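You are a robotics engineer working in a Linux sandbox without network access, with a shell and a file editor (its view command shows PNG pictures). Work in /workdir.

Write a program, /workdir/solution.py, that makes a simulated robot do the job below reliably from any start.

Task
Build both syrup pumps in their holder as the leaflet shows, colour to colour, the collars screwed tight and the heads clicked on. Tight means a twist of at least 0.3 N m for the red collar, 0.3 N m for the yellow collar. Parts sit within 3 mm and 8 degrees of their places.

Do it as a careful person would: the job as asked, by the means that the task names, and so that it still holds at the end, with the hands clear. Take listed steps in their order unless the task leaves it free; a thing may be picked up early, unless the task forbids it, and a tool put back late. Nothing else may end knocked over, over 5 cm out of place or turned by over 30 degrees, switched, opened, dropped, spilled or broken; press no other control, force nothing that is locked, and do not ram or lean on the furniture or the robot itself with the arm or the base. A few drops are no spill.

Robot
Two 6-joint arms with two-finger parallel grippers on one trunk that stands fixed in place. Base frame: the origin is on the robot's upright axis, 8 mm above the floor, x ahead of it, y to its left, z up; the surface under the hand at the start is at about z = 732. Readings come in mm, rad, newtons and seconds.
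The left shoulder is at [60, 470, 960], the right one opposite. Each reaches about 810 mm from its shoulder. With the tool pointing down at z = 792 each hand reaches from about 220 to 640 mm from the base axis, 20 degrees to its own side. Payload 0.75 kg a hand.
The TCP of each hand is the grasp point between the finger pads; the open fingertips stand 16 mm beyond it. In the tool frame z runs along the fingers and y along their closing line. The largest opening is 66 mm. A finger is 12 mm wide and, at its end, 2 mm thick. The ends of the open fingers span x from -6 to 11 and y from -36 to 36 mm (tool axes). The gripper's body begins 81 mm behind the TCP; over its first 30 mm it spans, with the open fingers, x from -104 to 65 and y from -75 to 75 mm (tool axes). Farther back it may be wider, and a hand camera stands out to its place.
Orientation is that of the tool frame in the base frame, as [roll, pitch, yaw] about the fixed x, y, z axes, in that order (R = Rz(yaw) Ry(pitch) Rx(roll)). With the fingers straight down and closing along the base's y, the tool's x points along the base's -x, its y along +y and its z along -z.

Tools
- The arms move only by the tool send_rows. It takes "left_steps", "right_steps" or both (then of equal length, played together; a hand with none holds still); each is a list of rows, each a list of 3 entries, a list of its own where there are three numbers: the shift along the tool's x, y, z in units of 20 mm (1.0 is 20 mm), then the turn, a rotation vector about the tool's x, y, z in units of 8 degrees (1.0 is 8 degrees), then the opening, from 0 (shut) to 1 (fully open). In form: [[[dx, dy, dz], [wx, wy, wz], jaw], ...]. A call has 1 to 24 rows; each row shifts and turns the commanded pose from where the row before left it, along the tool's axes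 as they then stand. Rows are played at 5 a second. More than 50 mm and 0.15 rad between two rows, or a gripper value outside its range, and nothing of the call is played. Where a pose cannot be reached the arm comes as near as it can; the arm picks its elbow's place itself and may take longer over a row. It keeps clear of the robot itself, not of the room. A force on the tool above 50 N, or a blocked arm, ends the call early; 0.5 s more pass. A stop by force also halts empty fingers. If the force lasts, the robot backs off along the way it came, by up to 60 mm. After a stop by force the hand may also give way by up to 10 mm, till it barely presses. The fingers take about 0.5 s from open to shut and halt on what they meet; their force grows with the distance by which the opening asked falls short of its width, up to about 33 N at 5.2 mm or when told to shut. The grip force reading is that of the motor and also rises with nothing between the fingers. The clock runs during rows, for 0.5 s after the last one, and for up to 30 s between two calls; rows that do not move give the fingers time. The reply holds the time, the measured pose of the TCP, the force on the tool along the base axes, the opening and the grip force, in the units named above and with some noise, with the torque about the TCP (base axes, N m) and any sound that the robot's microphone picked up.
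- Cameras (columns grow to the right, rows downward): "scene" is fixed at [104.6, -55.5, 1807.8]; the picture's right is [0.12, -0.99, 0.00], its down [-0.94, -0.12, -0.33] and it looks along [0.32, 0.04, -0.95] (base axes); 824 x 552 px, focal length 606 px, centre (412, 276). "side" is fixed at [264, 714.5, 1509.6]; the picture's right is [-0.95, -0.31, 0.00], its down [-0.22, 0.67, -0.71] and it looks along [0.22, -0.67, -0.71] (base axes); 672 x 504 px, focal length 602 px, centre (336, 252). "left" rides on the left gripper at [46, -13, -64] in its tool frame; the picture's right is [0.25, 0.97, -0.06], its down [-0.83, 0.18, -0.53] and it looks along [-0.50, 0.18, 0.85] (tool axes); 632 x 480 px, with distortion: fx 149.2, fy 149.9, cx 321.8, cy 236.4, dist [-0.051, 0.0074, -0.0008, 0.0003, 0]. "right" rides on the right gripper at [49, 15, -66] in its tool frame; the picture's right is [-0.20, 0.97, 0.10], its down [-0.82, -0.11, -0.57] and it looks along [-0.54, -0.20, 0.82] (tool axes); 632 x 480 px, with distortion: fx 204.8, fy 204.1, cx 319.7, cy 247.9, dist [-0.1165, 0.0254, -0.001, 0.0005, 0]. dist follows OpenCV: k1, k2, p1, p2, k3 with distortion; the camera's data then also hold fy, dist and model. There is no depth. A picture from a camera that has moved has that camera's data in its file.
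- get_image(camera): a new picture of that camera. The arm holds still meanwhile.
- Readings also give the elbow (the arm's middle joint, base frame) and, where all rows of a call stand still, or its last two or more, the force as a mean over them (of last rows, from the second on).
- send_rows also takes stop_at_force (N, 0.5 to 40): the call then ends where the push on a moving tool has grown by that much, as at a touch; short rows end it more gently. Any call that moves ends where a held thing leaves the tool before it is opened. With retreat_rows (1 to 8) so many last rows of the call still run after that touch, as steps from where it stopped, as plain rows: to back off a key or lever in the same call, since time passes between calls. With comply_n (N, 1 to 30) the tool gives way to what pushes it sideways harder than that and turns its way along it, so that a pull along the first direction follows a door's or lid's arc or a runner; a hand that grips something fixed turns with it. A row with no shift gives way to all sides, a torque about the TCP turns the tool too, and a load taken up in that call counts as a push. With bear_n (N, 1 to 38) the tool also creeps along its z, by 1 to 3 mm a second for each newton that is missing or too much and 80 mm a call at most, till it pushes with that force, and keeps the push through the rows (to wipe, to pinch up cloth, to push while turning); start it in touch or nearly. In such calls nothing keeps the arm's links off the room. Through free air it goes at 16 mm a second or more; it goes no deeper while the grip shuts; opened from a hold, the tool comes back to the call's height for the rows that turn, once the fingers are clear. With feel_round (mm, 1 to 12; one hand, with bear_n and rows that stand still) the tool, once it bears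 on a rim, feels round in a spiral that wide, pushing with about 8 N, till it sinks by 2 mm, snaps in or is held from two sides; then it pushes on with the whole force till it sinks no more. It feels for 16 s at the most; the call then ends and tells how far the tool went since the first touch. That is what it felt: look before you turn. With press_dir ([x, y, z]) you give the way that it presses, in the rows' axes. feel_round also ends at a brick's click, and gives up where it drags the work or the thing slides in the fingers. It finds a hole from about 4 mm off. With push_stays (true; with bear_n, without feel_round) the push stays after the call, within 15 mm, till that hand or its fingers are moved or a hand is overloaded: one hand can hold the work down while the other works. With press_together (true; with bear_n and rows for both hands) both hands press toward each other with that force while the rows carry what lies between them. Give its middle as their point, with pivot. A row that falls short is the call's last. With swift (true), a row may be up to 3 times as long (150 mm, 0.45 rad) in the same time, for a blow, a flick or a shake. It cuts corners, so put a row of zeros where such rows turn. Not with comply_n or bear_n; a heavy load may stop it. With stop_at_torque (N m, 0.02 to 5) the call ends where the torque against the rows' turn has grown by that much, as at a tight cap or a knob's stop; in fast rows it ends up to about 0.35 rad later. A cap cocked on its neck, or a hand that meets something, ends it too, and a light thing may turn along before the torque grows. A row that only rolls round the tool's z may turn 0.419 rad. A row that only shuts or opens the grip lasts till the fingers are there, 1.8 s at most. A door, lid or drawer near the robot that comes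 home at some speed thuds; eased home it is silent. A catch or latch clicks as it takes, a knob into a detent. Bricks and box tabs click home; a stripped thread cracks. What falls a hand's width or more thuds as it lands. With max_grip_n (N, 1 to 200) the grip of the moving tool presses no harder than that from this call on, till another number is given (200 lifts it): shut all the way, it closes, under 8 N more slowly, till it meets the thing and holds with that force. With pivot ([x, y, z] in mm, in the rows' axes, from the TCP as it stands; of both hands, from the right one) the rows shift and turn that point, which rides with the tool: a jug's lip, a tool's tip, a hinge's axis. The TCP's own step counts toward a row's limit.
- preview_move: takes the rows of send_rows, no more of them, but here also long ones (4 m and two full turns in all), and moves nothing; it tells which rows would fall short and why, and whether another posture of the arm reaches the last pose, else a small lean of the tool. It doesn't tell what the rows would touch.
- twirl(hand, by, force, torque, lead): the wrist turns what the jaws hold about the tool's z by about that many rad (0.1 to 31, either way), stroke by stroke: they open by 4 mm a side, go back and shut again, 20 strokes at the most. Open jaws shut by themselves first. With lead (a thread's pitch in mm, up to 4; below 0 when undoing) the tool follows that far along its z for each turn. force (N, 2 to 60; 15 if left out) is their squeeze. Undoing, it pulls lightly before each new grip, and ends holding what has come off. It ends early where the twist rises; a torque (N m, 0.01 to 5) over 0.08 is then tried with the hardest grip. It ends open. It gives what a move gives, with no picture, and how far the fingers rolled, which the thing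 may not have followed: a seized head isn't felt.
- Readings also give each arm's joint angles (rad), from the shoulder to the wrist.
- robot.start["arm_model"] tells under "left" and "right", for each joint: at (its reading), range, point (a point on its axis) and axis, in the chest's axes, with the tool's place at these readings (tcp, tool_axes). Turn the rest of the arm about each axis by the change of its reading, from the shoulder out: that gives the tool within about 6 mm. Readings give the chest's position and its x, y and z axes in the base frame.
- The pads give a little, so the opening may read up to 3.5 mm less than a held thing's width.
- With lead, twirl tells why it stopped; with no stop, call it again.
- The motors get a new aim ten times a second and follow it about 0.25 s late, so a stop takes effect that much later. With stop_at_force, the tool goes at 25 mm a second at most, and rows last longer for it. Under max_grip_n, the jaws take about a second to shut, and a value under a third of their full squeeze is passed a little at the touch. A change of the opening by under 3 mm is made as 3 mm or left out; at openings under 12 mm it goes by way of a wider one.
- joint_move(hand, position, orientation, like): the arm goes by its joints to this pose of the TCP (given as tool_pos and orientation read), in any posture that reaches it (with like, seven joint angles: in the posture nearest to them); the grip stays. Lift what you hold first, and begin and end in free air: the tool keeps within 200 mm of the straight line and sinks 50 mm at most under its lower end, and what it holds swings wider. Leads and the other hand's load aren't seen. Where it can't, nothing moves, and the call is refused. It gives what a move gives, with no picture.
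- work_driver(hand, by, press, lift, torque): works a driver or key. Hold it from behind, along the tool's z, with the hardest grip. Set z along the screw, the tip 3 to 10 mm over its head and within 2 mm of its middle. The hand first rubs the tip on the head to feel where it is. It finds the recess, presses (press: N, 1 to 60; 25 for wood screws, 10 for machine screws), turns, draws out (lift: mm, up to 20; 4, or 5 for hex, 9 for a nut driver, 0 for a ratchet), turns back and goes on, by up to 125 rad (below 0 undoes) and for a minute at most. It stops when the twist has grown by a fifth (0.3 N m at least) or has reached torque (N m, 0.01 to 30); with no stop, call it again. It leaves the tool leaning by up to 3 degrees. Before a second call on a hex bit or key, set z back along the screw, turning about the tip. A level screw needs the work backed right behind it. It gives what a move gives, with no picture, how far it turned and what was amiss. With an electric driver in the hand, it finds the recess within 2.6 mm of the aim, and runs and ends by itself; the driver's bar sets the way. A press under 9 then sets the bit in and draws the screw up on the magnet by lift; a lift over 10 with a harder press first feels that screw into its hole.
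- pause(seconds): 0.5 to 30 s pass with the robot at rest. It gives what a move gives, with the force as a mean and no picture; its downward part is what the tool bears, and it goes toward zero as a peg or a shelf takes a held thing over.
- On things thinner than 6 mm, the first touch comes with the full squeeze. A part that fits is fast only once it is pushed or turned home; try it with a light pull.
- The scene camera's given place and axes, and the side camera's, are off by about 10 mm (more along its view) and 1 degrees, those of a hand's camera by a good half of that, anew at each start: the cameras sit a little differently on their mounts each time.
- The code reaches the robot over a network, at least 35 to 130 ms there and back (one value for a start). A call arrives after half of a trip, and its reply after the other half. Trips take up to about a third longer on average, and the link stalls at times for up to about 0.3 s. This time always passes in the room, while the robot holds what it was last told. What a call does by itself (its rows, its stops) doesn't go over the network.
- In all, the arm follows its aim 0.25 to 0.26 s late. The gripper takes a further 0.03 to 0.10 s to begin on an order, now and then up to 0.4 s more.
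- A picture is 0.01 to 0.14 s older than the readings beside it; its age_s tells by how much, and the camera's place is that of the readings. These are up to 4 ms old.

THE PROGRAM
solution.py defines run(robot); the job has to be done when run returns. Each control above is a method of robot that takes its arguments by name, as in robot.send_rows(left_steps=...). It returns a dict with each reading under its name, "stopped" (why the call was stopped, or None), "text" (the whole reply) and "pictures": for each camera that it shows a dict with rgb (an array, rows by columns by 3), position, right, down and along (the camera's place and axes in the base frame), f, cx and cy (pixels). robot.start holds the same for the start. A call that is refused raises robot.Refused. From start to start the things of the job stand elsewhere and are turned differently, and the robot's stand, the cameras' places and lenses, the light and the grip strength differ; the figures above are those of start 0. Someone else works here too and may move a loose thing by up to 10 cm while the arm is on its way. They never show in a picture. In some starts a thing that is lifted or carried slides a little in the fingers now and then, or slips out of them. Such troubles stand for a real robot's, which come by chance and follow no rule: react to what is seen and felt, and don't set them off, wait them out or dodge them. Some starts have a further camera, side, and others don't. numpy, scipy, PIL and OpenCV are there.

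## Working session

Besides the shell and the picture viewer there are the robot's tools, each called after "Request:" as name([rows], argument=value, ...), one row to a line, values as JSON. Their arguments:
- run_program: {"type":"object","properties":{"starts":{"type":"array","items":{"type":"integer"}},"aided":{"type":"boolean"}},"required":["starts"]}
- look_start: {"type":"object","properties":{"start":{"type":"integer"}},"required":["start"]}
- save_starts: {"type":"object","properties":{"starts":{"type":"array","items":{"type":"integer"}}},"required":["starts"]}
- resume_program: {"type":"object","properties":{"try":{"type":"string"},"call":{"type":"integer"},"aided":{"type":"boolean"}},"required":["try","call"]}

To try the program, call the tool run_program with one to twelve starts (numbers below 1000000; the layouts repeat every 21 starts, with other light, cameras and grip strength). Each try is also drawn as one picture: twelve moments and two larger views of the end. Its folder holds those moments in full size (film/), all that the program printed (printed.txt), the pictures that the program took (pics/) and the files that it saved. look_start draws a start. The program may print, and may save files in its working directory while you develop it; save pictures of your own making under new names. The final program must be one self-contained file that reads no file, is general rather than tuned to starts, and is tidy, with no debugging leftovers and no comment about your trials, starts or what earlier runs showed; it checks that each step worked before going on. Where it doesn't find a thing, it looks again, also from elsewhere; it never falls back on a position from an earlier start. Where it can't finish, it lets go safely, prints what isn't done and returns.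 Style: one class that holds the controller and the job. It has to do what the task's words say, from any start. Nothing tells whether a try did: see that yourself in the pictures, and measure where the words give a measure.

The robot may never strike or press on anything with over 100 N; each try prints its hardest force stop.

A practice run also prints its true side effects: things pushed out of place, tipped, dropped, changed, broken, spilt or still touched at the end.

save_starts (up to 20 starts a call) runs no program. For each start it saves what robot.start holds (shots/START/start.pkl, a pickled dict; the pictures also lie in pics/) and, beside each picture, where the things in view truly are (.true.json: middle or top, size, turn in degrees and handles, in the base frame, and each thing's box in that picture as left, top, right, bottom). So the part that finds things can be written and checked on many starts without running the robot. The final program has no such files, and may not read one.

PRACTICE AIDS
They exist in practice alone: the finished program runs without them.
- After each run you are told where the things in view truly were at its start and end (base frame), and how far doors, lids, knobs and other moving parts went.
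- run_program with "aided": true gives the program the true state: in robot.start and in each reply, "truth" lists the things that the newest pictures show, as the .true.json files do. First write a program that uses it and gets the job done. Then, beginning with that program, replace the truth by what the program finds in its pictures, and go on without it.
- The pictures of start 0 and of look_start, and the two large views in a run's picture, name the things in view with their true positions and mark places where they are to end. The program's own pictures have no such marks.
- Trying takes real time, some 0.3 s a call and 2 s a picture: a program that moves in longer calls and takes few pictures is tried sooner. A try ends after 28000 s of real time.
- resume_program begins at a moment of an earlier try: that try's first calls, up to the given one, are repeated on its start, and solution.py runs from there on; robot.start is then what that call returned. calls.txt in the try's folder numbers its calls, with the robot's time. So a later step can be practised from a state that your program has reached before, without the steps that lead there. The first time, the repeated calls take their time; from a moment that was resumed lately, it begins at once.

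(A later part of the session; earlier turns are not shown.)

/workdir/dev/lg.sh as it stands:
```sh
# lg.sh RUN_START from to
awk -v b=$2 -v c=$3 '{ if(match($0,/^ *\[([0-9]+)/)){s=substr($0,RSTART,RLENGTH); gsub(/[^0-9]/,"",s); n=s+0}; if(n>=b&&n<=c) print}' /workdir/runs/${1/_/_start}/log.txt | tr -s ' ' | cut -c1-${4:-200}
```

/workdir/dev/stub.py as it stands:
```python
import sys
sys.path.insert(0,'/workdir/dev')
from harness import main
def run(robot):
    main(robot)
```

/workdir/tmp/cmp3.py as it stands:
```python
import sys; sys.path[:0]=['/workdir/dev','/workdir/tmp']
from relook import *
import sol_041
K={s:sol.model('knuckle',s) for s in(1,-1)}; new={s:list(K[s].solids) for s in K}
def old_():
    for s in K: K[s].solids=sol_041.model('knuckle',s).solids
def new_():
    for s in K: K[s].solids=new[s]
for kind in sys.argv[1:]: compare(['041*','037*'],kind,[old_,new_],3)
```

```bash
cd /workdir; export OPENBLAS_NUM_THREADS=1; timeout 300 python tmp/cmp3.py plunger; timeout 270 python dev/resurvey.py '041*' | cut -c1-220
```

```text
plunger held1 28 score p10 [0.74 0.72] p50 [0.83 0.83] | err p50 [0.2 0.2] p90 [0.5 0.6]
plunger held2 86 score p10 [0.62 0.62] p50 [0.76 0.76] | err p50 [0.4 0.4] p90 [0.7 0.7]
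plunger loose1 56 score p10 [0.64 0.65] p50 [0.8 0.8] | err p50 [0.1 0.1] p90 [0.2 0.2]
plunger loose2 4 score p10 [0.69 0.67] p50 [0.82 0.81] | err p50 [0.3 0.3] p90 [0.4 0.4]
plunger pump2 24 score p10 [0.77 0.77] p50 [0.84 0.84] | err p50 [0.4 0.4] p90 [0.7 0.6]
   037_start69 306 held2 [0.   0.48] [0.7 0.6]
   041_start91 404 held2 [0.32 0.47] [1.4 1.4]
   037_start70 367 held2 [0.38 0.48] [1.2 1.2]
041_start106 L1 36s mean 0.77 W407 2s
041_start87 L3 35s mean 0.81 W437 2s WRONG ball0.79[587. 166.][  16. -313.   -1.]
041_start88 L4 31s mean 0.79 W443 2s
041_start89 L5 33s mean 0.78 W449 2s
041_start90 L6 34s mean 0.73 W421 2s WRONG spring0.57[543. -91.][-54.  -9.  -0.]
041_start91 L7 32s mean 0.75 W447 2s
```

```bash
cd /workdir; cp dev/stub.py solution.py
```

```text
(no output)
```

Request:
run_program(starts=[92,93,94,95,96,97], aided=true)

```text
start 92: the program ran to its end; ended at 1258 s after 871 calls; force stops 0; side effects: none; picture: runs/042_start92/film.png
truly, at the start (base frame, mm): strawberry bottle middle [377.0, 185.0, 791.0], turned -7.0 degrees; pump barrel middle [297.0, 293.0, 793.0], turned -108.0 degrees; pump spring middle [632.0, 371.0, 760.0], turned -2.0 degrees; pump plunger middle [624.0, 155.0, 770.0], turned 174.0 degrees; mango bottle middle [630.0, -176.0, 801.0], turned 55.0 degrees; pump barrel middle [542.0, -428.0, 793.0], turned 79.0 degrees; pump spring middle [637.0, -14.0, 760.0], turned 143.0 degrees; pump plunger middle [499.0, -232.0, 770.0], turned 2.0 degrees; red collar middle [493.0, 473.0, 759.0], turned 84.0 degrees; red pump head middle [331.0, -363.0, 756.0], turned 178.0 degrees; yellow collar middle [454.0, -125.0, 759.0], turned -130.0 degrees; yellow pump head middle [771.0, 396.0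, 756.0], turned 4.0 degrees
truly, at the end (base frame, mm): strawberry bottle middle [538.0, 92.0, 795.0], turned 3.0 degrees; pump barrel middle [538.0, 92.0, 805.0], turned -159.0 degrees; pump spring middle [538.0, 92.0, 820.0], turned -26.0 degrees; pump plunger middle [538.0, 92.0, 860.0], turned 163.0 degrees; mango bottle middle [544.0, -5.0, 795.0], turned 93.0 degrees; pump barrel middle [543.0, -5.0, 804.0], turned 159.0 degrees; pump spring middle [543.0, -5.0, 820.0], turned 111.0 degrees; pump plunger middle [544.0, -5.0, 860.0], turned 95.0 degrees; red collar middle [538.0, 92.0, 842.0], turned -147.0 degrees; red pump head middle [525.0, 91.0, 886.0], turned -86.0 degrees; yellow collar middle [544.0, -5.0, 842.0], turned 128.0 degrees; yellow pump head middle [531.0, -6.0, 886.0], turned -86.0 degrees; drying rack middle [533.0, 292.0, 762.0], turned -69.0 degrees

start 93: the program ran to its end; ended at 1126 s after 778 calls; force stops 0; side effects: none; picture: runs/042_start93/film.png
truly, at the start (base frame, mm): strawberry bottle middle [711.0, 362.0, 787.0], turned -136.0 degrees; pump barrel middle [409.0, 524.0, 789.0], turned 93.0 degrees; valve ball middle [529.0, 283.0, 766.0], turned -94.0 degrees; pump spring middle [651.0, 361.0, 757.0], turned -175.0 degrees; pump plunger middle [512.0, 121.0, 771.0], turned -119.0 degrees; mango bottle middle [299.0, -186.0, 787.0], turned 3.0 degrees; pump barrel middle [465.0, -42.0, 789.0], turned 176.0 degrees; valve ball middle [537.0, -128.0, 766.0], turned -116.0 degrees; pump spring middle [549.0, -353.0, 757.0], turned 39.0 degrees; pump plunger middle [672.0, -312.0, 767.0], turned -107.0 degrees; red collar middle [400.0, 123.0, 756.0], turned 170.0 degrees; red pump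 head middle [635.0, 409.0, 753.0], turned 159.0 degrees; yellow collar middle [369.0, 46.0, 756.0], turned 146.0 degrees; yellow pump head middle [342.0, -300.0, 753.0], turned 6.0 degrees; drying rack middle [535.0, 364.0, 759.0], turned -94.0 degrees; drying rack middle [502.0, -201.0, 759.0], turned -116.0 degrees
truly, at the end (base frame, mm): strawberry bottle middle [510.0, 136.0, 791.0], turned -179.0 degrees; pump barrel middle [510.0, 137.0, 800.0], turned 25.0 degrees; pump spring middle [510.0, 137.0, 816.0], turned -179.0 degrees; pump plunger middle [510.0, 136.0, 855.0], turned -131.0 degrees; mango bottle middle [512.0, 41.0, 791.0], turned 90.0 degrees; pump barrel middle [512.0, 41.0, 800.0], turned -177.0 degrees; pump plunger middle [512.0, 41.0, 855.0], turned -48.0 degrees; red collar middle [510.0, 136.0, 837.0], turned 83.0 degrees; red pump head middle [497.0, 136.0, 880.0], turned -88.0 degrees; yellow collar middle [512.0, 41.0, 837.0], turned -179.0 degrees; yellow pump head middle [499.0, 40.0, 880.0], turned -89.0 degrees; drying rack middle [534.0, 363.0, 759.0], turned -94.0 degrees

start 94: the program ran to its end; ended at 1141 s after 751 calls; force stops 0; side effects: none; picture: runs/042_start94/film.png
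truly, at the start (base frame, mm): strawberry bottle middle [303.0, 189.0, 786.0], turned -36.0 degrees; pump barrel middle [611.0, 65.0, 788.0], turned -51.0 degrees; valve ball middle [595.0, 284.0, 764.0], turned -101.0 degrees; pump spring middle [478.0, 151.0, 754.0], turned -58.0 degrees; pump plunger middle [602.0, 158.0, 765.0], turned -167.0 degrees; mango bottle middle [658.0, -405.0, 786.0], turned -119.0 degrees; pump barrel middle [660.0, -90.0, 788.0], turned 107.0 degrees; valve ball middle [552.0, -166.0, 764.0], turned -88.0 degrees; pump spring middle [491.0, -144.0, 754.0], turned 116.0 degrees; pump plunger middle [403.0, -55.0, 765.0], turned -23.0 degrees; red collar middle [502.0, 337.0, 753.0], turned 43.0 degrees; red pump head middle [322.0, 84.0, 750.0], turned -61.0 degrees; yellow collar middle [374.0, 4.0, 753.0], turned 65.0 degrees; yellow pump head middle [344.0, -89.0, 750.0], turned 142.0 degrees; drying rack middle [611.0, 368.0, 756.0], turned -101.0 degrees; drying rack middle [555.0, -251.0, 756.0], turned -88.0 degrees
truly, at the end (base frame, mm): strawberry bottle middle [500.0, 92.0, 790.0], turned -2.0 degrees; pump barrel middle [501.0, 92.0, 800.0], turned -20.0 degrees; pump spring middle [501.0, 91.0, 816.0], turned -20.0 degrees; pump plunger middle [501.0, 91.0, 857.0], turned -170.0 degrees; mango bottle middle [498.0, -8.0, 790.0], turned -92.0 degrees; pump barrel middle [497.0, -8.0, 800.0], turned 152.0 degrees; pump spring middle [497.0, -8.0, 816.0], turned 79.0 degrees; pump plunger middle [498.0, -8.0, 857.0], turned -63.0 degrees; red collar middle [500.0, 92.0, 839.0], turned -5.0 degrees; red pump head middle [487.0, 92.0, 884.0], turned -92.0 degrees; yellow collar middle [498.0, -8.0, 839.0], turned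 12.0 degrees; yellow pump head middle [484.0, -8.0, 884.0], turned -92.0 degrees

start 95: the program ran to its end; ended at 1259 s after 825 calls; force stops 0; side effects: none; picture: runs/042_start95/film.png
truly, at the start (base frame, mm): strawberry bottle middle [423.0, 358.0, 782.0], turned -36.0 degrees; pump barrel middle [362.0, 490.0, 784.0], turned 44.0 degrees; valve ball middle [519.0, 459.0, 761.0], turned -108.0 degrees; pump spring middle [588.0, 119.0, 751.0], turned -109.0 degrees; pump plunger middle [588.0, 390.0, 762.0], turned 169.0 degrees; mango bottle middle [417.0, 140.0, 782.0], turned -115.0 degrees; pump barrel middle [436.0, 200.0, 784.0], turned 82.0 degrees; valve ball middle [524.0, -15.0, 761.0], turned -80.0 degrees; pump spring middle [508.0, 65.0, 751.0], turned 149.0 degrees; pump plunger middle [374.0, -122.0, 762.0], turned 38.0 degrees; red collar middle [626.0, -11.0, 750.0], turned -133.0 degrees; red pump head middle [312.0, 287.0, 747.0], turned 44.0 degrees; yellow collar middle [406.0, -188.0, 750.0], turned 132.0 degrees; yellow pump head middle [398.0, 262.0, 747.0], turned 20.0 degrees; drying rack middle [537.0, -98.0, 753.0], turned -80.0 degrees; drying rack middle [546.0, 538.0, 753.0], turned -108.0 degrees
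truly, at the end (base frame, mm): strawberry bottle middle [512.0, 262.0, 786.0], turned -94.0 degrees; pump barrel middle [511.0, 263.0, 796.0], turned 17.0 degrees; valve ball middle [511.0, 263.0, 788.0], turned -137.0 degrees; pump spring middle [504.0, 166.0, 812.0], turned -137.0 degrees; pump plunger middle [512.0, 262.0, 852.0], turned 159.0 degrees; mango bottle middle [505.0, 166.0, 786.0], turned -94.0 degrees; pump barrel middle [505.0, 166.0, 796.0], turned 88.0 degrees; valve ball middle [505.0, 166.0, 788.0], turned -44.0 degrees; pump spring middle [512.0, 263.0, 812.0], turned 124.0 degrees; pump plunger middle [505.0, 166.0, 852.0], turned 73.0 degrees; red collar middle [512.0, 262.0, 834.0], turned -20.0 degrees; red pump head middle [498.0, 263.0, 878.0], turned -93.0 degrees; yellow collar middle [505.0, 166.0, 834.0], turned 157.0 degrees; yellow pump head middle [492.0, 167.0, 878.0], turned -95.0 degrees; drying rack middle [546.0, 538.0, 753.0], turned -108.0 degrees

start 96: the program ran to its end; ended at 1150 s after 787 calls; force stops 0; side effects: none; picture: runs/042_start96/film.png
truly, at the start (base frame, mm): strawberry bottle middle [379.0, 85.0, 776.0], turned -31.0 degrees; pump barrel middle [271.0, 274.0, 778.0], turned -151.0 degrees; valve ball middle [498.0, 233.0, 756.0], turned -111.0 degrees; pump spring middle [666.0, 156.0, 746.0], turned 175.0 degrees; pump plunger middle [509.0, 488.0, 757.0], turned -39.0 degrees; mango bottle middle [358.0, -145.0, 776.0], turned -41.0 degrees; pump barrel middle [627.0, -83.0, 778.0], turned 148.0 degrees; valve ball middle [645.0, -163.0, 756.0], turned -88.0 degrees; pump spring middle [269.0, -223.0, 746.0], turned -54.0 degrees; pump plunger middle [453.0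, -241.0, 757.0], turned -8.0 degrees; red collar middle [361.0, 232.0, 745.0], turned -13.0 degrees; red pump head middle [392.0, 346.0, 743.0], turned -143.0 degrees; yellow collar middle [525.0, -99.0, 745.0], turned -4.0 degrees; yellow pump head middle [516.0, -210.0, 743.0], turned -99.0 degrees; drying rack middle [648.0, -243.0, 748.0], turned -88.0 degrees; drying rack middle [528.0, 307.0, 748.0], turned -111.0 degrees
truly, at the end (base frame, mm): strawberry bottle middle [515.0, 99.0, 780.0], turned -1.0 degrees; pump barrel middle [516.0, 99.0, 790.0], turned 147.0 degrees; valve ball middle [516.0, 99.0, 782.0], turned -123.0 degrees; pump spring middle [516.0, 99.0, 805.0], turned 146.0 degrees; pump plunger middle [516.0, 99.0, 843.0], turned -114.0 degrees; mango bottle middle [514.0, 6.0, 780.0], turned -1.0 degrees; pump barrel middle [513.0, 6.0, 790.0], turned 167.0 degrees; valve ball middle [513.0, 6.0, 782.0], turned 24.0 degrees; pump spring middle [513.0, 6.0, 805.0], turned 123.0 degrees; pump plunger middle [514.0, 6.0, 843.0], turned 78.0 degrees; red collar middle [515.0, 99.0, 826.0], turned -149.0 degrees; red pump head middle [503.0, 99.0, 869.0], turned -90.0 degrees; yellow collar middle [514.0, 6.0, 826.0], turned -76.0 degrees; yellow pump head middle [501.0, 6.0, 868.0], turned -90.0 degrees; drying rack middle [527.0, 307.0, 748.0], turned -111.0 degrees

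start 97: the program ran to its end; ended at 1201 s after 780 calls; force stops 0; side effects: none; picture: runs/042_start97/film.png
truly, at the start (base frame, mm): strawberry bottle middle [613.0, -72.0, 786.0], turned -76.0 degrees; pump barrel middle [702.0, 307.0, 788.0], turned -67.0 degrees; valve ball middle [517.0, 177.0, 763.0], turned -97.0 degrees; pump spring middle [348.0, 299.0, 753.0], turned -42.0 degrees; pump plunger middle [532.0, 124.0, 749.0], turned 175.0 degrees; mango bottle middle [652.0, 457.0, 786.0], turned 59.0 degrees; pump barrel middle [495.0, -64.0, 792.0], turned -16.0 degrees; valve ball middle [587.0, -247.0, 763.0], turned -96.0 degrees; pump spring middle [451.0, -366.0, 753.0], turned 168.0 degrees; pump plunger middle [459.0, -320.0, 764.0], turned 83.0 degrees; red collar middle [387.0, -66.0, 752.0], turned -46.0 degrees; red pump head middle [402.0, -221.0, 749.0], turned 24.0 degrees; yellow collar middle [341.0, -189.0, 752.0], turned 4.0 degrees; yellow pump head middle [351.0, 70.0, 749.0], turned 162.0 degrees; drying rack middle [528.0, 265.0, 755.0], turned -97.0 degrees; drying rack middle [579.0, -335.0, 755.0], turned -96.0 degrees
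truly, at the end (base frame, mm): strawberry bottle middle [501.0, 39.0, 790.0], turned -96.0 degrees; pump barrel middle [501.0, 40.0, 801.0], turned -102.0 degrees; pump spring middle [501.0, 40.0, 817.0], turned -147.0 degrees; pump plunger middle [501.0, 40.0, 860.0], turned 111.0 degrees; mango bottle middle [493.0, -64.0, 790.0], turned -5.0 degrees; pump barrel middle [492.0, -64.0, 801.0], turned -11.0 degrees; pump spring middle [492.0, -64.0, 817.0], turned 121.0 degrees; pump plunger middle [493.0, -64.0, 860.0], turned 119.0 degrees; red collar middle [501.0, 39.0, 841.0], turned -80.0 degrees; red pump head middle [487.0, 41.0, 887.0], turned -95.0 degrees; yellow collar middle [493.0, -64.0, 841.0], turned 61.0 degrees; yellow pump head middle [479.0, -63.0, 887.0], turned -95.0 degrees; drying rack middle [528.0, 268.0, 755.0], turned -97.0 degrees; drying rack middle [579.0, -334.0, 755.0], turned -96.0 degrees
```

```bash
cd /workdir; cp dev/sol.py solution.py; python dev/summ.py 042 14
```

```text
===== 042_start92 [868 1246s] END cpu 129 MB 425

===== 042_start93 [774 1109s] END cpu 112 MB 435

===== 042_start94 [747 1125s] END cpu 114 MB 478

===== 042_start95 [821 1244s] END cpu 125 MB 421
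-- [39 87s] bottle red 1
   [41 121s] look1 0.00 [0.0, 0.0, 0.0] bottle at [423.5 355.9 0. ] ax [-0.3 -0.2] yaw 54 ERR [-7.3 66.3 0.2] tyaw -35.0 moved 0.1 0.0
   [41 121s] red bottle: the bottle is not where it was seen; trying again
-- [42 123s] bottle red 2
   [42 123s] !! look_for bottle [424. 356. 0.]
===== 042_start96 [783 1136s] END cpu 115 MB 470
-- [68 148s] bottle yellow 1
   [71 159s] look1 0.00 [0.0, 0.0, 0.0] bottle at [ 368.3 -134.7 0.4] ax [-0.1 0.1] yaw 50 ERR [40.8 37.6 -2.8] tyaw -42.0 moved 0.1 0.0
   [71 159s] yellow bottle: the bottle is not where it was seen; trying again
-- [72 161s] bottle yellow 2
   [72 161s] !! look_for bottle [ 368. -135. 0.]
-- [243 422s] spring red 1
   [271 464s] red spring: the spring did not go in; trying again
===== 042_start97 [776 1186s] END cpu 127 MB 425
   [39 87s] find 0.40 plunger at [519.1 106.2 9.1] ax [ 7.7 81.1] ERR [ 9.3 -8.8 3. ]
```

```bash
cd /workdir; export OPENBLAS_NUM_THREADS=1; cmp dev/sol.py solution.py && echo same; bash dev/lg.sh 042_96 252 296 170 | grep -v plan; python dev/show.py 45 042_96:spring:270r,270,271r,271
```

```text
same
[253 441s] look1 0.63 [0.63, 0.63, 0.61] spring at [669.6 172.6 21.8] ax [ 3.5 -2.2] ERR [ -7.5 -15.1 -1.5] moved 0.9 3.8
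[257 450s] look2 0.74 [0.74] spring at [523.8 114.8 126.2] ax [0.3 0.1] ERR [ -8.8 -13.8 -0.9] moved 0.3 0.3
[261 453s] look2 0.62 [0.62, 0.62, 0.61] spring at [521.7 112.9 106.2] ax [ 0.4 -0.2] ERR [ -8.8 -13.8 -1.1] moved 0.1 0.3
[263 456s] settle [-1.2 -0.3 -2. ] -> [ 0.9 -0.1 -0.3] 2
[269 464s] lower 9.1/6N 8.2/8N 6.6/9N 6.8/6N 6.6/0N 6.0/6N xy [ 0.4 -0.4]
[271 464s] look2 0.54 [0.29, 0.54, 0.53] spring at [524. 112.1 102.3] ax [1.1 0.6] ERR [-10.2 -13.3 -0.2] moved 2.1 2.1
red spring: the spring did not go in; trying again
[272 466s] CHECKPOINT spring red 2
[276 475s] look2 0.54 [0.54, 0.53, 0.53] spring at [521.1 118.2 127.3] ax [ 1.8 -5.4] ERR [ -6.6 -12.9 -1.1] moved 3.8 5.8
[280 479s] look2 0.61 [0.61, 0.61, 0.62] spring at [522. 114.3 107.1] ax [ 0.3 -0.7] ERR [ -7.1 -12.2 -2. ] moved 0.2 0.9
[280 479s] settle [ 0.1 -0. -1. ] -> [ 0.1 -0. -1. ] 0
[281 481s] lower 3.7/3N xy [ 0.1 -0. ]
[283 481s] look2 0.45 [0.3, 0.45, 0.3] spring at [522.6 113.9 98.2] ax [ 0.6 -1. ] ERR [ -6.8 -12.6 -2.1] moved 0.6 1.0
[287 484s] look2 0.84 [0.84] barrel at [523. 113.1 11. ] ax [-0.4 0.5] ERR [ -7.6 -12.5 -1.1] moved 0.3 0.6
[290 492s] PEEK spring red True
[290 492s] CHECKPOINT spring yellow 1
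[293 502s] look1 0.71 [0.71] spring at [ 280.5 -213.3 0.8] ax [0. 0.] ERR [-11.5 -9.7 -2.7] moved 0.4 0.2
[295 504s] look1 0.63 [0.63, 0.63, 0.66] spring at [ 280.4 -213.3 0.8] ax [-0. 0.] ERR [-11.4 -9.7 -2.7] moved 0.1 0.1
270 right 
271 left spri0.43/0.64/185
```

View /workdir/tmp/a.png

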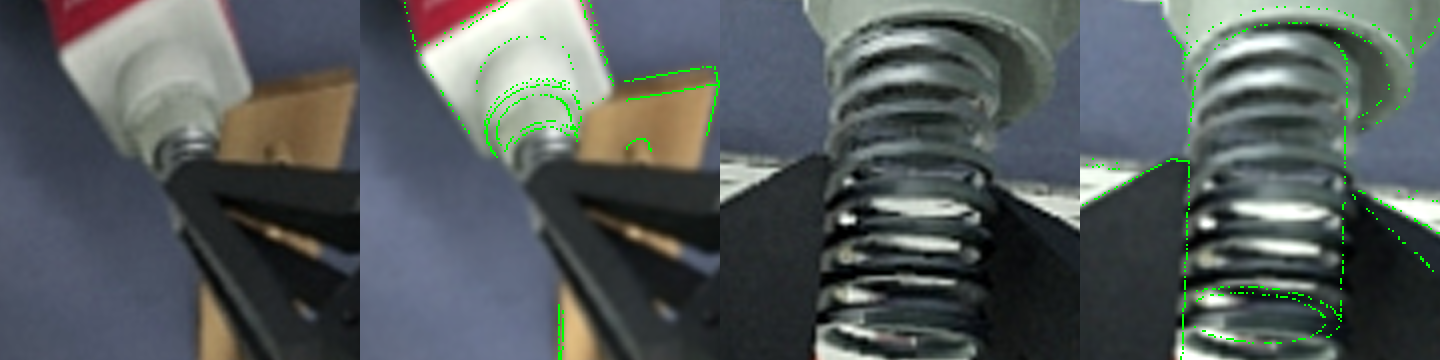

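```bash
cd /workdir && cmp solution.py dev/sol.py && echo same; awk 'length>100' solution.py | head; python dev/lint.py; wc -l solution.py; grep -n "open(\|truth\|import \|pickle\|imwrite" solution.py | head -30; cat dev/inject.json
```

```text
same
long model 61
attrs never read {None}
2170 solution.py
7:import itertools
8:from collections import Counter, namedtuple
9:from contextlib import suppress
10:from functools import lru_cache
11:from types import SimpleNamespace as Record
13:import cv2
14:import numpy as np
15:from scipy.linalg import block_diag
16:from scipy.spatial import ConvexHull, cKDTree
17:from scipy.spatial.transform import Rotation
{}
```

Request:
run_program(starts=[119,120,121,122,123,124])

```text
start 119: the program ran to its end; ended at 1215 s after 818 calls; force stops 0; side effects: none; picture: runs/043_start119/film.png
truly, at the start (base frame, mm): strawberry bottle middle [362.0, 250.0, 780.0], turned 176.0 degrees; pump barrel middle [361.0, 182.0, 782.0], turned -57.0 degrees; valve ball middle [585.0, 220.0, 760.0], turned -86.0 degrees; pump spring middle [582.0, 133.0, 750.0], turned 131.0 degrees; pump plunger middle [488.0, 489.0, 760.0], turned -170.0 degrees; mango bottle middle [693.0, -286.0, 780.0], turned 162.0 degrees; pump barrel middle [597.0, -42.0, 782.0], turned -113.0 degrees; valve ball middle [417.0, -24.0, 760.0], turned -53.0 degrees; pump spring middle [567.0, 93.0, 744.0], turned -85.0 degrees; pump plunger middle [420.0, 0.0, 770.0], turned 69.0 degrees; red collar middle [435.0, 258.0, 749.0], turned 43.0 degrees; red pump head middle [332.0, 95.0, 746.0], turned 136.0 degrees; yellow collar middle [505.0, -308.0, 749.0], turned -146.0 degrees; yellow pump head middle [517.0, 588.0, 746.0], turned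 144.0 degrees; drying rack middle [465.0, -87.0, 752.0], turned -53.0 degrees; drying rack middle [579.0, 299.0, 752.0], turned -86.0 degrees
truly, at the end (base frame, mm): strawberry bottle middle [507.0, 156.0, 784.0], turned -177.0 degrees; pump barrel middle [507.0, 156.0, 793.0], turned -55.0 degrees; valve ball middle [507.0, 156.0, 785.0], turned -117.0 degrees; pump spring middle [507.0, 156.0, 808.0], turned 89.0 degrees; pump plunger middle [507.0, 156.0, 846.0], turned 142.0 degrees; mango bottle middle [514.0, 63.0, 784.0], turned -177.0 degrees; pump barrel middle [515.0, 63.0, 793.0], turned -119.0 degrees; pump spring middle [514.0, 63.0, 808.0], turned -58.0 degrees; pump plunger middle [515.0, 63.0, 846.0], turned 80.0 degrees; red collar middle [507.0, 156.0, 829.0], turned -17.0 degrees; red pump head middle [495.0, 155.0, 872.0], turned -85.0 degrees; yellow collar middle [514.0, 63.0, 829.0], turned -50.0 degrees; yellow pump head middle [502.0, 62.0, 871.0], turned -86.0 degrees
yellow head: the head did not go in; trying again
Both pumps are built.

start 120: the program ran to its end; ended at 1253 s after 796 calls; force stops 0; side effects: none; picture: runs/043_start120/film.png
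truly, at the start (base frame, mm): strawberry bottle middle [381.0, 45.0, 797.0], turned -9.0 degrees; pump barrel middle [341.0, 228.0, 799.0], turned 53.0 degrees; valve ball middle [524.0, 221.0, 773.0], turned -112.0 degrees; pump spring middle [484.0, 361.0, 762.0], turned -146.0 degrees; pump plunger middle [474.0, 264.0, 774.0], turned 116.0 degrees; mango bottle middle [432.0, -441.0, 797.0], turned -42.0 degrees; pump barrel middle [636.0, -408.0, 809.0], turned 62.0 degrees; valve ball middle [531.0, -237.0, 773.0], turned -64.0 degrees; pump spring middle [498.0, -141.0, 755.0], turned 175.0 degrees; pump plunger middle [331.0, -335.0, 774.0], turned -49.0 degrees; red collar middle [641.0, 149.0, 761.0], turned -99.0 degrees; red pump head middle [618.0, 58.0, 758.0], turned -62.0 degrees; yellow collar middle [587.0, -112.0, 761.0], turned -159.0 degrees; yellow pump head middle [412.0, -292.0, 758.0], turned -26.0 degrees; drying rack middle [558.0, 305.0, 764.0], turned -112.0 degrees
truly, at the end (base frame, mm): strawberry bottle middle [497.0, 54.0, 801.0], turned 85.0 degrees; pump barrel middle [497.0, 54.0, 811.0], turned 76.0 degrees; pump spring middle [496.0, 55.0, 829.0], turned -142.0 degrees; pump plunger middle [496.0, 54.0, 873.0], turned 133.0 degrees; mango bottle middle [490.0, -52.0, 801.0], turned -4.0 degrees; pump barrel middle [489.0, -53.0, 811.0], turned 100.0 degrees; valve ball middle [489.0, -53.0, 803.0], turned -7.0 degrees; pump spring middle [488.0, -53.0, 829.0], turned -50.0 degrees; pump plunger middle [489.0, -52.0, 873.0], turned -84.0 degrees; red collar middle [497.0, 54.0, 853.0], turned -169.0 degrees; red pump head middle [482.0, 55.0, 901.0], turned -94.0 degrees; yellow collar middle [490.0, -52.0, 853.0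], turned 138.0 degrees; yellow pump head middle [475.0, -51.0, 901.0], turned -94.0 degrees
red bottle: the bottle is not where it was seen; trying again
Both pumps are built.

start 121: the program ran to its end; ended at 1181 s after 807 calls; force stops 0; side effects: none; picture: runs/043_start121/film.png
truly, at the start (base frame, mm): strawberry bottle middle [361.0, 137.0, 777.0], turned -38.0 degrees; pump barrel middle [434.0, 81.0, 779.0], turned 8.0 degrees; valve ball middle [499.0, 246.0, 756.0], turned -105.0 degrees; pump spring middle [595.0, 316.0, 746.0], turned -9.0 degrees; pump plunger middle [373.0, 310.0, 757.0], turned 83.0 degrees; mango bottle middle [464.0, -157.0, 777.0], turned 121.0 degrees; pump barrel middle [529.0, -51.0, 782.0], turned 157.0 degrees; valve ball middle [551.0, -113.0, 756.0], turned -82.0 degrees; pump spring middle [601.0, 21.0, 746.0], turned -153.0 degrees; pump plunger middle [580.0, -363.0, 757.0], turned 20.0 degrees; red collar middle [376.0, 470.0, 745.0], turned 35.0 degrees; red pump head middle [401.0, -24.0, 742.0], turned -174.0 degrees; yellow collar middle [326.0, -200.0, 745.0], turned -115.0 degrees; yellow pump head middle [293.0, -113.0, 742.0], turned 57.0 degrees; drying rack middle [561.0, -194.0, 748.0], turned -82.0 degrees
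truly, at the end (base frame, mm): strawberry bottle middle [518.0, 83.0, 781.0], turned 0.0 degrees; pump barrel middle [519.0, -12.0, 790.0], turned 23.0 degrees; valve ball middle [518.0, 83.0, 782.0], turned -76.0 degrees; pump spring middle [518.0, 83.0, 805.0], turned 4.0 degrees; pump plunger middle [518.0, 83.0, 845.0], turned 139.0 degrees; mango bottle middle [518.0, -12.0, 781.0], turned 90.0 degrees; pump barrel middle [518.0, 83.0, 790.0], turned -157.0 degrees; pump spring middle [518.0, -12.0, 805.0], turned 173.0 degrees; pump plunger middle [518.0, -12.0, 845.0], turned -10.0 degrees; red collar middle [518.0, 83.0, 827.0], turned 97.0 degrees; red pump head middle [505.0, 83.0, 870.0], turned -89.0 degrees; yellow collar middle [518.0, -12.0, 827.0], turned 127.0 degrees; yellow pump head middle [505.0, -12.0, 871.0], turned -90.0 degrees; drying rack middle [520.0, 324.0, 748.0], turned -105.0 degrees
Both pumps are built.

start 122: the program ran to its end; ended at 1180 s after 782 calls; force stops 0; side effects: none; picture: runs/043_start122/film.png
truly, at the start (base frame, mm): strawberry bottle middle [573.0, 482.0, 776.0], turned -42.0 degrees; pump barrel middle [380.0, 208.0, 778.0], turned -40.0 degrees; pump spring middle [467.0, 418.0, 745.0], turned -127.0 degrees; pump plunger middle [357.0, 405.0, 756.0], turned 44.0 degrees; mango bottle middle [680.0, -233.0, 776.0], turned 118.0 degrees; pump barrel middle [440.0, -93.0, 778.0], turned 66.0 degrees; valve ball middle [534.0, -130.0, 755.0], turned -89.0 degrees; pump spring middle [489.0, -413.0, 745.0], turned 44.0 degrees; pump plunger middle [475.0, -366.0, 756.0], turned -69.0 degrees; red collar middle [352.0, 18.0, 744.0], turned 26.0 degrees; red pump head middle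 [596.0, -13.0, 741.0], turned 78.0 degrees; yellow collar middle [425.0, -202.0, 744.0], turned 78.0 degrees; yellow pump head middle [354.0, -107.0, 741.0], turned -57.0 degrees; drying rack middle [623.0, 302.0, 747.0], turned -97.0 degrees; drying rack middle [536.0, -213.0, 747.0], turned -89.0 degrees
truly, at the end (base frame, mm): strawberry bottle middle [502.0, 117.0, 780.0], turned -93.0 degrees; pump plunger middle [502.0, 118.0, 845.0], turned -31.0 degrees; mango bottle middle [499.0, 20.0, 780.0], turned 177.0 degrees; pump barrel middle [499.0, 20.0, 790.0], turned 57.0 degrees; pump spring middle [499.0, 21.0, 805.0], turned 3.0 degrees; pump plunger middle [499.0, 20.0, 845.0], turned -70.0 degrees; red collar middle [502.0, 117.0, 827.0], turned -180.0 degrees; red pump head middle [489.0, 118.0, 871.0], turned -92.0 degrees; yellow collar middle [499.0, 20.0, 827.0], turned 81.0 degrees; yellow pump head middle [486.0, 21.0, 871.0], turned -93.0 degrees
yellow bottle: the bottle is not where it was seen; trying again
Both pumps are built.

start 123: the program ran to its end; ended at 600 s after 261 calls; force stops 0; side effects: none; picture: runs/043_start123/film.png
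truly, at the start (base frame, mm): strawberry bottle middle [308.0, 445.0, 785.0], turned 122.0 degrees; pump barrel middle [272.0, 198.0, 787.0], turned -174.0 degrees; valve ball middle [565.0, 238.0, 762.0], turned -65.0 degrees; pump spring middle [622.0, 294.0, 751.0], turned 83.0 degrees; pump plunger middle [416.0, 305.0, 763.0], turned 79.0 degrees; mango bottle middle [709.0, -188.0, 785.0], turned -92.0 degrees; pump barrel middle [488.0, -322.0, 787.0], turned -164.0 degrees; valve ball middle [549.0, -148.0, 762.0], turned -71.0 degrees; pump spring middle [478.0, -18.0, 751.0], turned 4.0 degrees; pump plunger middle [404.0, -96.0, 763.0], turned 74.0 degrees; red collar middle [606.0, -16.0, 750.0], turned 31.0 degrees; red pump head middle [465.0, 101.0, 747.0], turned -159.0 degrees; yellow collar middle [613.0, -82.0, 750.0], turned -175.0 degrees; yellow pump head middle [256.0, 261.0, 747.0], turned -1.0 degrees; drying rack middle [579.0, -233.0, 754.0], turned -71.0 degrees; drying rack middle [527.0, 319.0, 754.0], turned -65.0 degrees
truly, at the end (base frame, mm): strawberry bottle middle [529.0, 87.0, 789.0], turned 95.0 degrees; pump barrel middle [272.0, 198.0, 787.0], turned -174.0 degrees; valve ball middle [565.0, 238.0, 762.0], turned -65.0 degrees; pump spring middle [622.0, 294.0, 751.0], turned 83.0 degrees; pump plunger middle [416.0, 305.0, 763.0], turned 79.0 degrees; mango bottle middle [802.0, -137.0, 762.0], turned -3.0 degrees; pump barrel middle [488.0, -322.0, 787.0], turned -164.0 degrees; valve ball middle [549.0, -148.0, 762.0], turned -71.0 degrees; pump spring middle [478.0, -18.0, 751.0], turned 4.0 degrees; pump plunger middle [404.0, -96.0, 763.0], turned 74.0 degrees; red collar middle [356.0, -10.0, 750.0], turned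 140.0 degrees; red pump head middle [465.0, 101.0, 747.0], turned -159.0 degrees; yellow collar middle [613.0, -82.0, 750.0], turned -175.0 degrees; yellow pump head middle [256.0, 261.0, 747.0], turned -1.0 degrees; drying rack middle [527.0, 319.0, 754.0], turned -65.0 degrees
yellow bottle: stopped in row 5 (right hand): the held thing left the tool; the commanded pose is now the measured one; trying again
yellow bottle: stopped in row 7 (right hand): the held thing left the tool; the commanded pose is now the measured one; trying again
yellow bottle: no hand can take the bottle as it lies; trying again
yellow bottle: no hand can take the bottle as it lies; trying again
yellow bottle: no hand can take the bottle as it lies; trying again
yellow bottle: no hand can take the bottle as it lies; trying again
yellow bottle: no hand can take the bottle as it lies; trying again
yellow bottle: no hand can take the bottle as it lies; trying again
yellow bottle: no hand can take the bottle as it lies; trying again
yellow bottle: no hand can take the bottle as it lies; trying again
yellow bottle: no hand can take the bottle as it lies; trying again
yellow bottle: no hand can take the bottle as it lies; trying again
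yellow bottle: no hand can take the bottle as it lies; trying again
yellow bottle: no hand can take the bottle as it lies; trying again
Stopped: too many setbacks. Not done: yellow bottle, red barrel, yellow barrel, red ball, yellow ball, red spring, yellow spring, red plunger, yellow plunger, red collar, yellow collar, red head, yellow head

start 124: the program ran to its end; ended at 1142 s after 741 calls; force stops 0; side effects: none; picture: runs/043_start124/film.png
truly, at the start (base frame, mm): strawberry bottle middle [349.0, 328.0, 789.0], turned -74.0 degrees; pump barrel middle [452.0, 131.0, 791.0], turned -60.0 degrees; valve ball middle [532.0, 187.0, 767.0], turned -89.0 degrees; pump spring middle [353.0, -14.0, 756.0], turned -104.0 degrees; pump plunger middle [399.0, 146.0, 768.0], turned -147.0 degrees; mango bottle middle [648.0, -179.0, 789.0], turned -126.0 degrees; pump barrel middle [649.0, -261.0, 791.0], turned 163.0 degrees; valve ball middle [527.0, -258.0, 767.0], turned -94.0 degrees; pump spring middle [395.0, -135.0, 756.0], turned -120.0 degrees; pump plunger middle [561.0, -154.0, 768.0], turned 109.0 degrees; red collar middle [631.0, 166.0, 755.0], turned 67.0 degrees; red pump head middle [651.0, 43.0, 752.0], turned 99.0 degrees; yellow collar middle [392.0, -253.0, 755.0], turned 53.0 degrees; yellow pump head middle [628.0, -74.0, 752.0], turned -14.0 degrees; drying rack middle [521.0, -345.0, 759.0], turned -94.0 degrees
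truly, at the end (base frame, mm): strawberry bottle middle [491.0, 0.0, 793.0], turned 1.0 degrees; pump barrel middle [491.0, 0.0, 803.0], turned -28.0 degrees; valve ball middle [491.0, 0.0, 795.0], turned -75.0 degrees; pump spring middle [491.0, 0.0, 820.0], turned -61.0 degrees; pump plunger middle [491.0, -1.0, 862.0], turned -115.0 degrees; mango bottle middle [494.0, -102.0, 793.0], turned -89.0 degrees; pump barrel middle [494.0, -102.0, 803.0], turned -178.0 degrees; pump spring middle [494.0, -101.0, 820.0], turned -142.0 degrees; pump plunger middle [495.0, -102.0, 862.0], turned 57.0 degrees; red collar middle [491.0, 0.0, 843.0], turned 94.0 degrees; red pump head middle [478.0, -1.0, 889.0], turned -89.0 degrees; yellow collar middle [494.0, -102.0, 843.0], turned 97.0 degrees; yellow pump head middle [481.0, -102.0, 889.0], turned -88.0 degrees; drying rack middle [521.0, -344.0, 759.0], turned -94.0 degrees; drying rack middle [531.0, 274.0, 759.0], turned -90.0 degrees
Both pumps are built.
```

View /workdir/runs/043_start123/film.png

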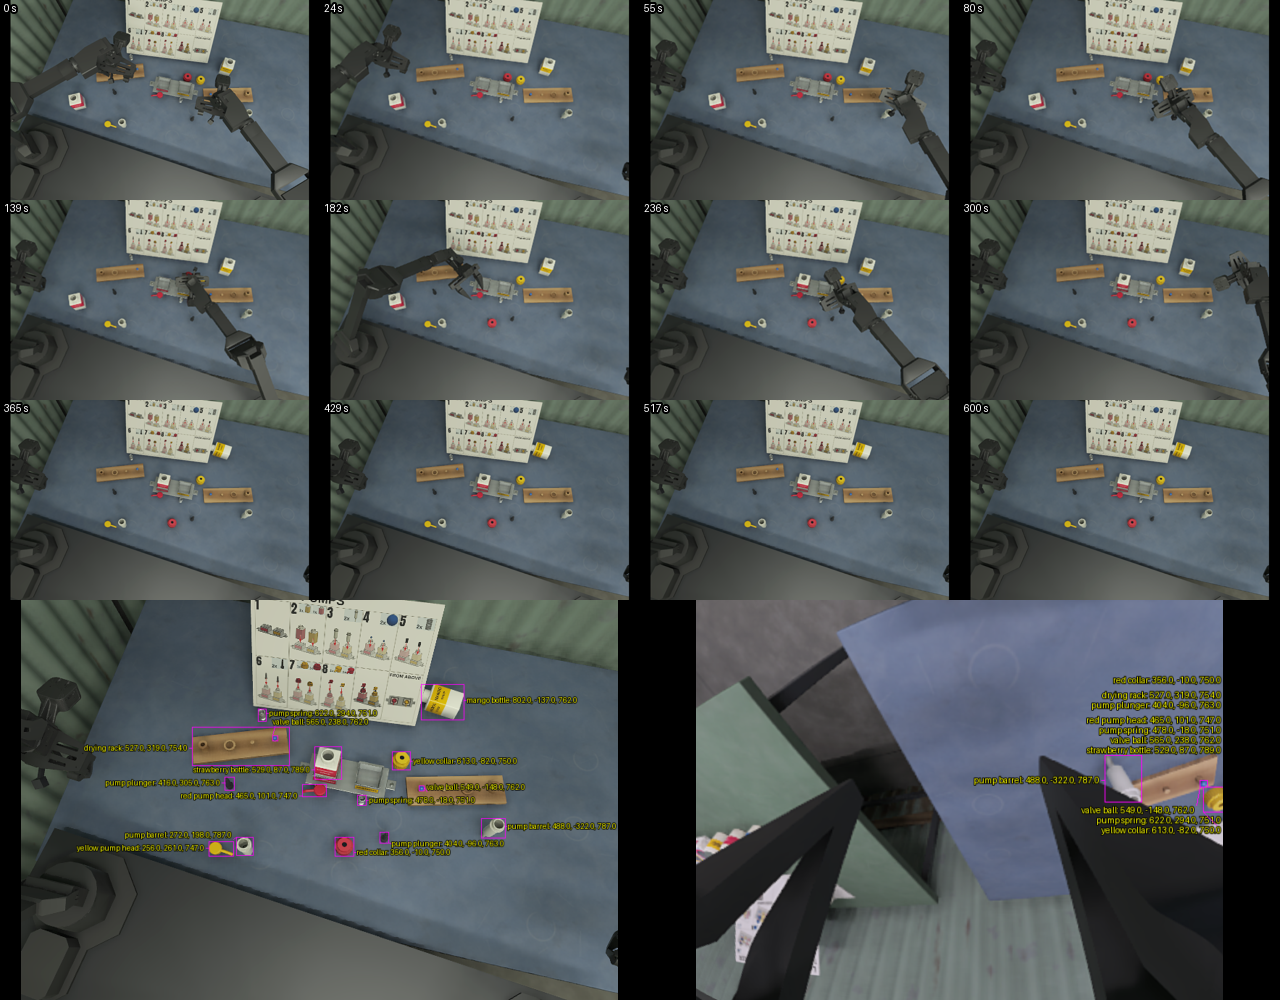

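```bash
cd /workdir && ls runs/043_start123 runs/043_start123/film; cut -c1-260 runs/043_start123/calls.txt | sed -n 40,150p
```

```text
runs/043_start123:
calls.txt
film
film.png
pics
printed.txt
solution.py

runs/043_start123/film:
00_0s.png
01_24s.png
02_55s.png
03_80s.png
04_139s.png
05_182s.png
06_236s.png
07_300s.png
08_365s.png
09_429s.png
10_517s.png
11_600s.png
40 123.3 s send_rows
41 126.3 s send_rows
42 126.4 s get_image
43 128.7 s send_rows
44 128.8 s get_image
45 130.4 s send_rows
46 131.7 s send_rows
47 132.6 s send_rows
48 133.4 s send_rows
49 134.5 s send_rows
50 135.3 s send_rows
51 136.9 s send_rows
52 138.7 s send_rows
53 138.9 s get_image
54 144.8 s send_rows
55 150.2 s send_rows
56 155.6 s send_rows
57 157.2 s send_rows
58 163.2 s send_rows
59 164.3 s send_rows
60 164.4 s get_image
61 164.5 s get_image
62 166.9 s send_rows
63 167.1 s get_image
64 167.2 s get_image
65 168.7 s send_rows
66 169.8 s send_rows
67 170.8 s send_rows
68 171.8 s send_rows
69 172.8 s send_rows
70 174.7 s send_rows
71 174.8 s get_image
72 174.9 s get_image
73 182.2 s send_rows
74 187.5 s send_rows
75 187.7 s get_image
76 189.7 s send_rows
77 189.8 s get_image
78 191.3 s send_rows
79 192.8 s send_rows
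80 194.3 s send_rows
81 195.9 s send_rows
82 196.1 s get_image
83 201.8 s send_rows
84 202.8 s send_rows
85 207.9 s send_rows
86 208.0 s get_image
87 208.2 s get_image
88 210.2 s send_rows
89 211.4 s send_rows
90 211.5 s get_image
91 211.7 s get_image
92 214.5 s send_rows
93 215.3 s send_rows
94 216.2 s send_rows
95 217.0 s send_rows
96 217.8 s send_rows
97 218.7 s send_rows
98 219.5 s send_rows
99 220.8 s send_rows
100 222.3 s send_rows
101 223.7 s send_rows
102 224.8 s send_rows
103 224.9 s get_image
104 225.1 s get_image
105 227.1 s send_rows
106 228.9 s send_rows
107 229.1 s get_image
108 229.2 s get_image
109 236.2 s send_rows
110 239.6 s send_rows
111 239.8 s get_image
112 241.8 s send_rows
113 241.9 s get_image
114 243.7 s send_rows
115 245.0 s send_rows
116 245.8 s send_rows
117 246.7 s send_rows
118 247.5 s send_rows
119 248.3 s send_rows
120 249.2 s send_rows
121 250.7 s send_rows
122 252.9 s send_rows
123 253.8 s joint_move
124 254.8 s send_rows
125 256.9 s send_rows
126 262.2 s send_rows
127 262.3 s get_image
128 266.9 s send_rows
129 267.0 s get_image
130 270.1 s send_rows
131 270.2 s get_image
132 274.5 s send_rows
133 274.6 s get_image
134 278.4 s send_rows
135 278.6 s get_image
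136 281.1 s send_rows
137 281.2 s get_image
138 284.8 s send_rows
139 284.9 s get_image
140 289.6 s send_rows
141 299.5 s send_rows
142 302.6 s send_rows
143 302.7 s get_image
144 304.7 s send_rows
145 304.8 s get_image
146 306.5 s send_rows
147 307.7 s send_rows
148 308.6 s send_rows
149 309.4 s send_rows
150 310.3 s send_rows
```

```bash
cd /workdir && sed -n 150,175p runs/043_start123/calls.txt; ls runs/043_start123/pics | tr '\n' ' '; cat runs/043_start123/printed.txt | head -5; ls src dev; wc -l src/*
```

```text
150 310.3 s send_rows
151 311.3 s send_rows
152 312.9 s send_rows
153 313.1 s get_image
154 315.9 s send_rows
155 316.8 s joint_move
156 317.8 s send_rows
157 319.9 s send_rows
158 325.5 s send_rows
159 328.6 s send_rows
160 328.7 s get_image
161 333.6 s send_rows
162 333.8 s get_image
163 336.5 s send_rows
164 336.6 s get_image
165 340.4 s send_rows
166 340.5 s get_image
167 344.9 s send_rows
168 345.0 s get_image
169 347.6 s send_rows
170 347.7 s get_image
171 351.9 s send_rows
172 352.0 s get_image
173 357.0 s send_rows
174 364.6 s get_image
175 369.3 s send_rows
000_left.json 000_left.png 000_right.json 000_right.png 000_scene.json 000_scene.png 000_side.json 000_side.png 006_scene.json 006_scene.png 009_left.json 009_left.png 011_left.json 011_left.png 014_left.json 014_left.png 016_left.json 016_left.png 019_left.json 019_left.png 021_left.json 021_left.png 024_left.json 024_left.png 026_left.json 026_left.png 031_right.json 031_right.png 033_right.json 033_right.png 036_right.json 036_right.png 038_right.json 038_right.png 041_right.json 041_right.png 043_right.json 043_right.png 046_right.json 046_right.png 048_right.json 048_right.png 054_right.json 054_right.png 056_right.json 056_right.png 067_right.json 067_right.png 076_left.json 076_left.png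 077_right.json 077_right.png 079_left.json 079_left.png 080_right.json 080_right.png 088_left.json 088_left.png 089_right.json 089_right.png 093_left.json 093_left.png 095_left.json 095_left.png 101_left.json 101_left.png 106_right.json 106_right.png 107_left.json 107_left.png 110_right.json 110_right.png 111_left.json 111_left.png 124_right.json 124_right.png 125_left.json 125_left.png 128_right.json 128_right.png 129_left.json 129_left.png 133_right.json 133_right.png 135_right.json 135_right.png 150_scene.json 150_scene.png 152_right.json 152_right.png 154_right.json 154_right.png 156_right.json 156_right.png 159_right.json 159_right.png 161_right.json 161_right.png 163_right.json 163_right.png 168_right.json 168_right.png 170_right.json 170_right.png 178_right.json 178_right.png 186_scene.json 186_scene.png 188_right.json 188_right.png 190_right.json 190_right.png 192_right.json 192_right.png 194_right.json 194_right.png 197_right.json 197_right.png 199_right.json 199_right.png 201_scene.json 201_scene.png 203_right.json 203_right.png 205_right.json 205_right.png 207_right.json 207_right.png 209_scene.json 209_scene.png 211_right.json 211_right.png 213_right.json 213_right.png 215_right.json 215_right.png 217_scene.json 217_scene.png 219_right.json 219_right.png 221_right.json 221_right.png 223_right.json 223_right.png 225_scene.json 225_scene.png 227_right.json 227_right.png 229_right.json 229_right.png 231_right.json 231_right.png 233_scene.json 233_scene.png 235_right.json 235_right.png 237_right.json 237_right.png 239_right.json 239_right.png 241_scene.json 241_scene.png 243_right.json 243_right.png 245_right.json 245_right.png 247_right.json 247_right.png 249_scene.json 249_scene.png 251_right.json 251_right.png 253_right.json 253_right.png 255_right.json 255_right.png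 257_scene.json 257_scene.png 259_right.json 259_right.png 261_right.json 261_right.png 263_right.json 263_right.png 265_scene.json 265_scene.png 267_right.json 267_right.png 269_right.json 269_right.png 271_right.json 271_right.png 273_scene.json 273_scene.png 275_right.json 275_right.png 277_right.json 277_right.png 279_right.json 279_right.png 281_scene.json 281_scene.png 283_right.json 283_right.png 285_right.json 285_right.png 287_right.json 287_right.png yellow bottle: stopped in row 5 (right hand): the held thing left the tool; the commanded pose is now the measured one; trying again
yellow bottle: stopped in row 7 (right hand): the held thing left the tool; the commanded pose is now the measured one; trying again
yellow bottle: no hand can take the bottle as it lies; trying again
yellow bottle: no hand can take the bottle as it lies; trying again
yellow bottle: no hand can take the bottle as it lies; trying again
dev:
__pycache__
base0.py
build.sh
dropsim.py
exp1.py
exp2.py
exp3.py
exp4.py
exp5.py
exp6.py
exp7.py
exp8.py
harness.py
inject.json
lg.sh
lint.py
off.py
plansim.py
relook.py
rend0.py
resume.json
resurvey.py
show.py
slidesim.py
sol.py
stub.py
sub.py
summ.py

src:
10_geometry.py
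20_shapes.py
30_vision.py
35_tables.py
40_estimate.py
45_find.py
50_motion.py
55_look.py
60_handle.py
70_job.py
   183 src/10_geometry.py
   127 src/20_shapes.py
   320 src/30_vision.py
    95 src/35_tables.py
   309 src/40_estimate.py
   248 src/45_find.py
   214 src/50_motion.py
   159 src/55_look.py
   255 src/60_handle.py
   260 src/70_job.py
  2170 total
```

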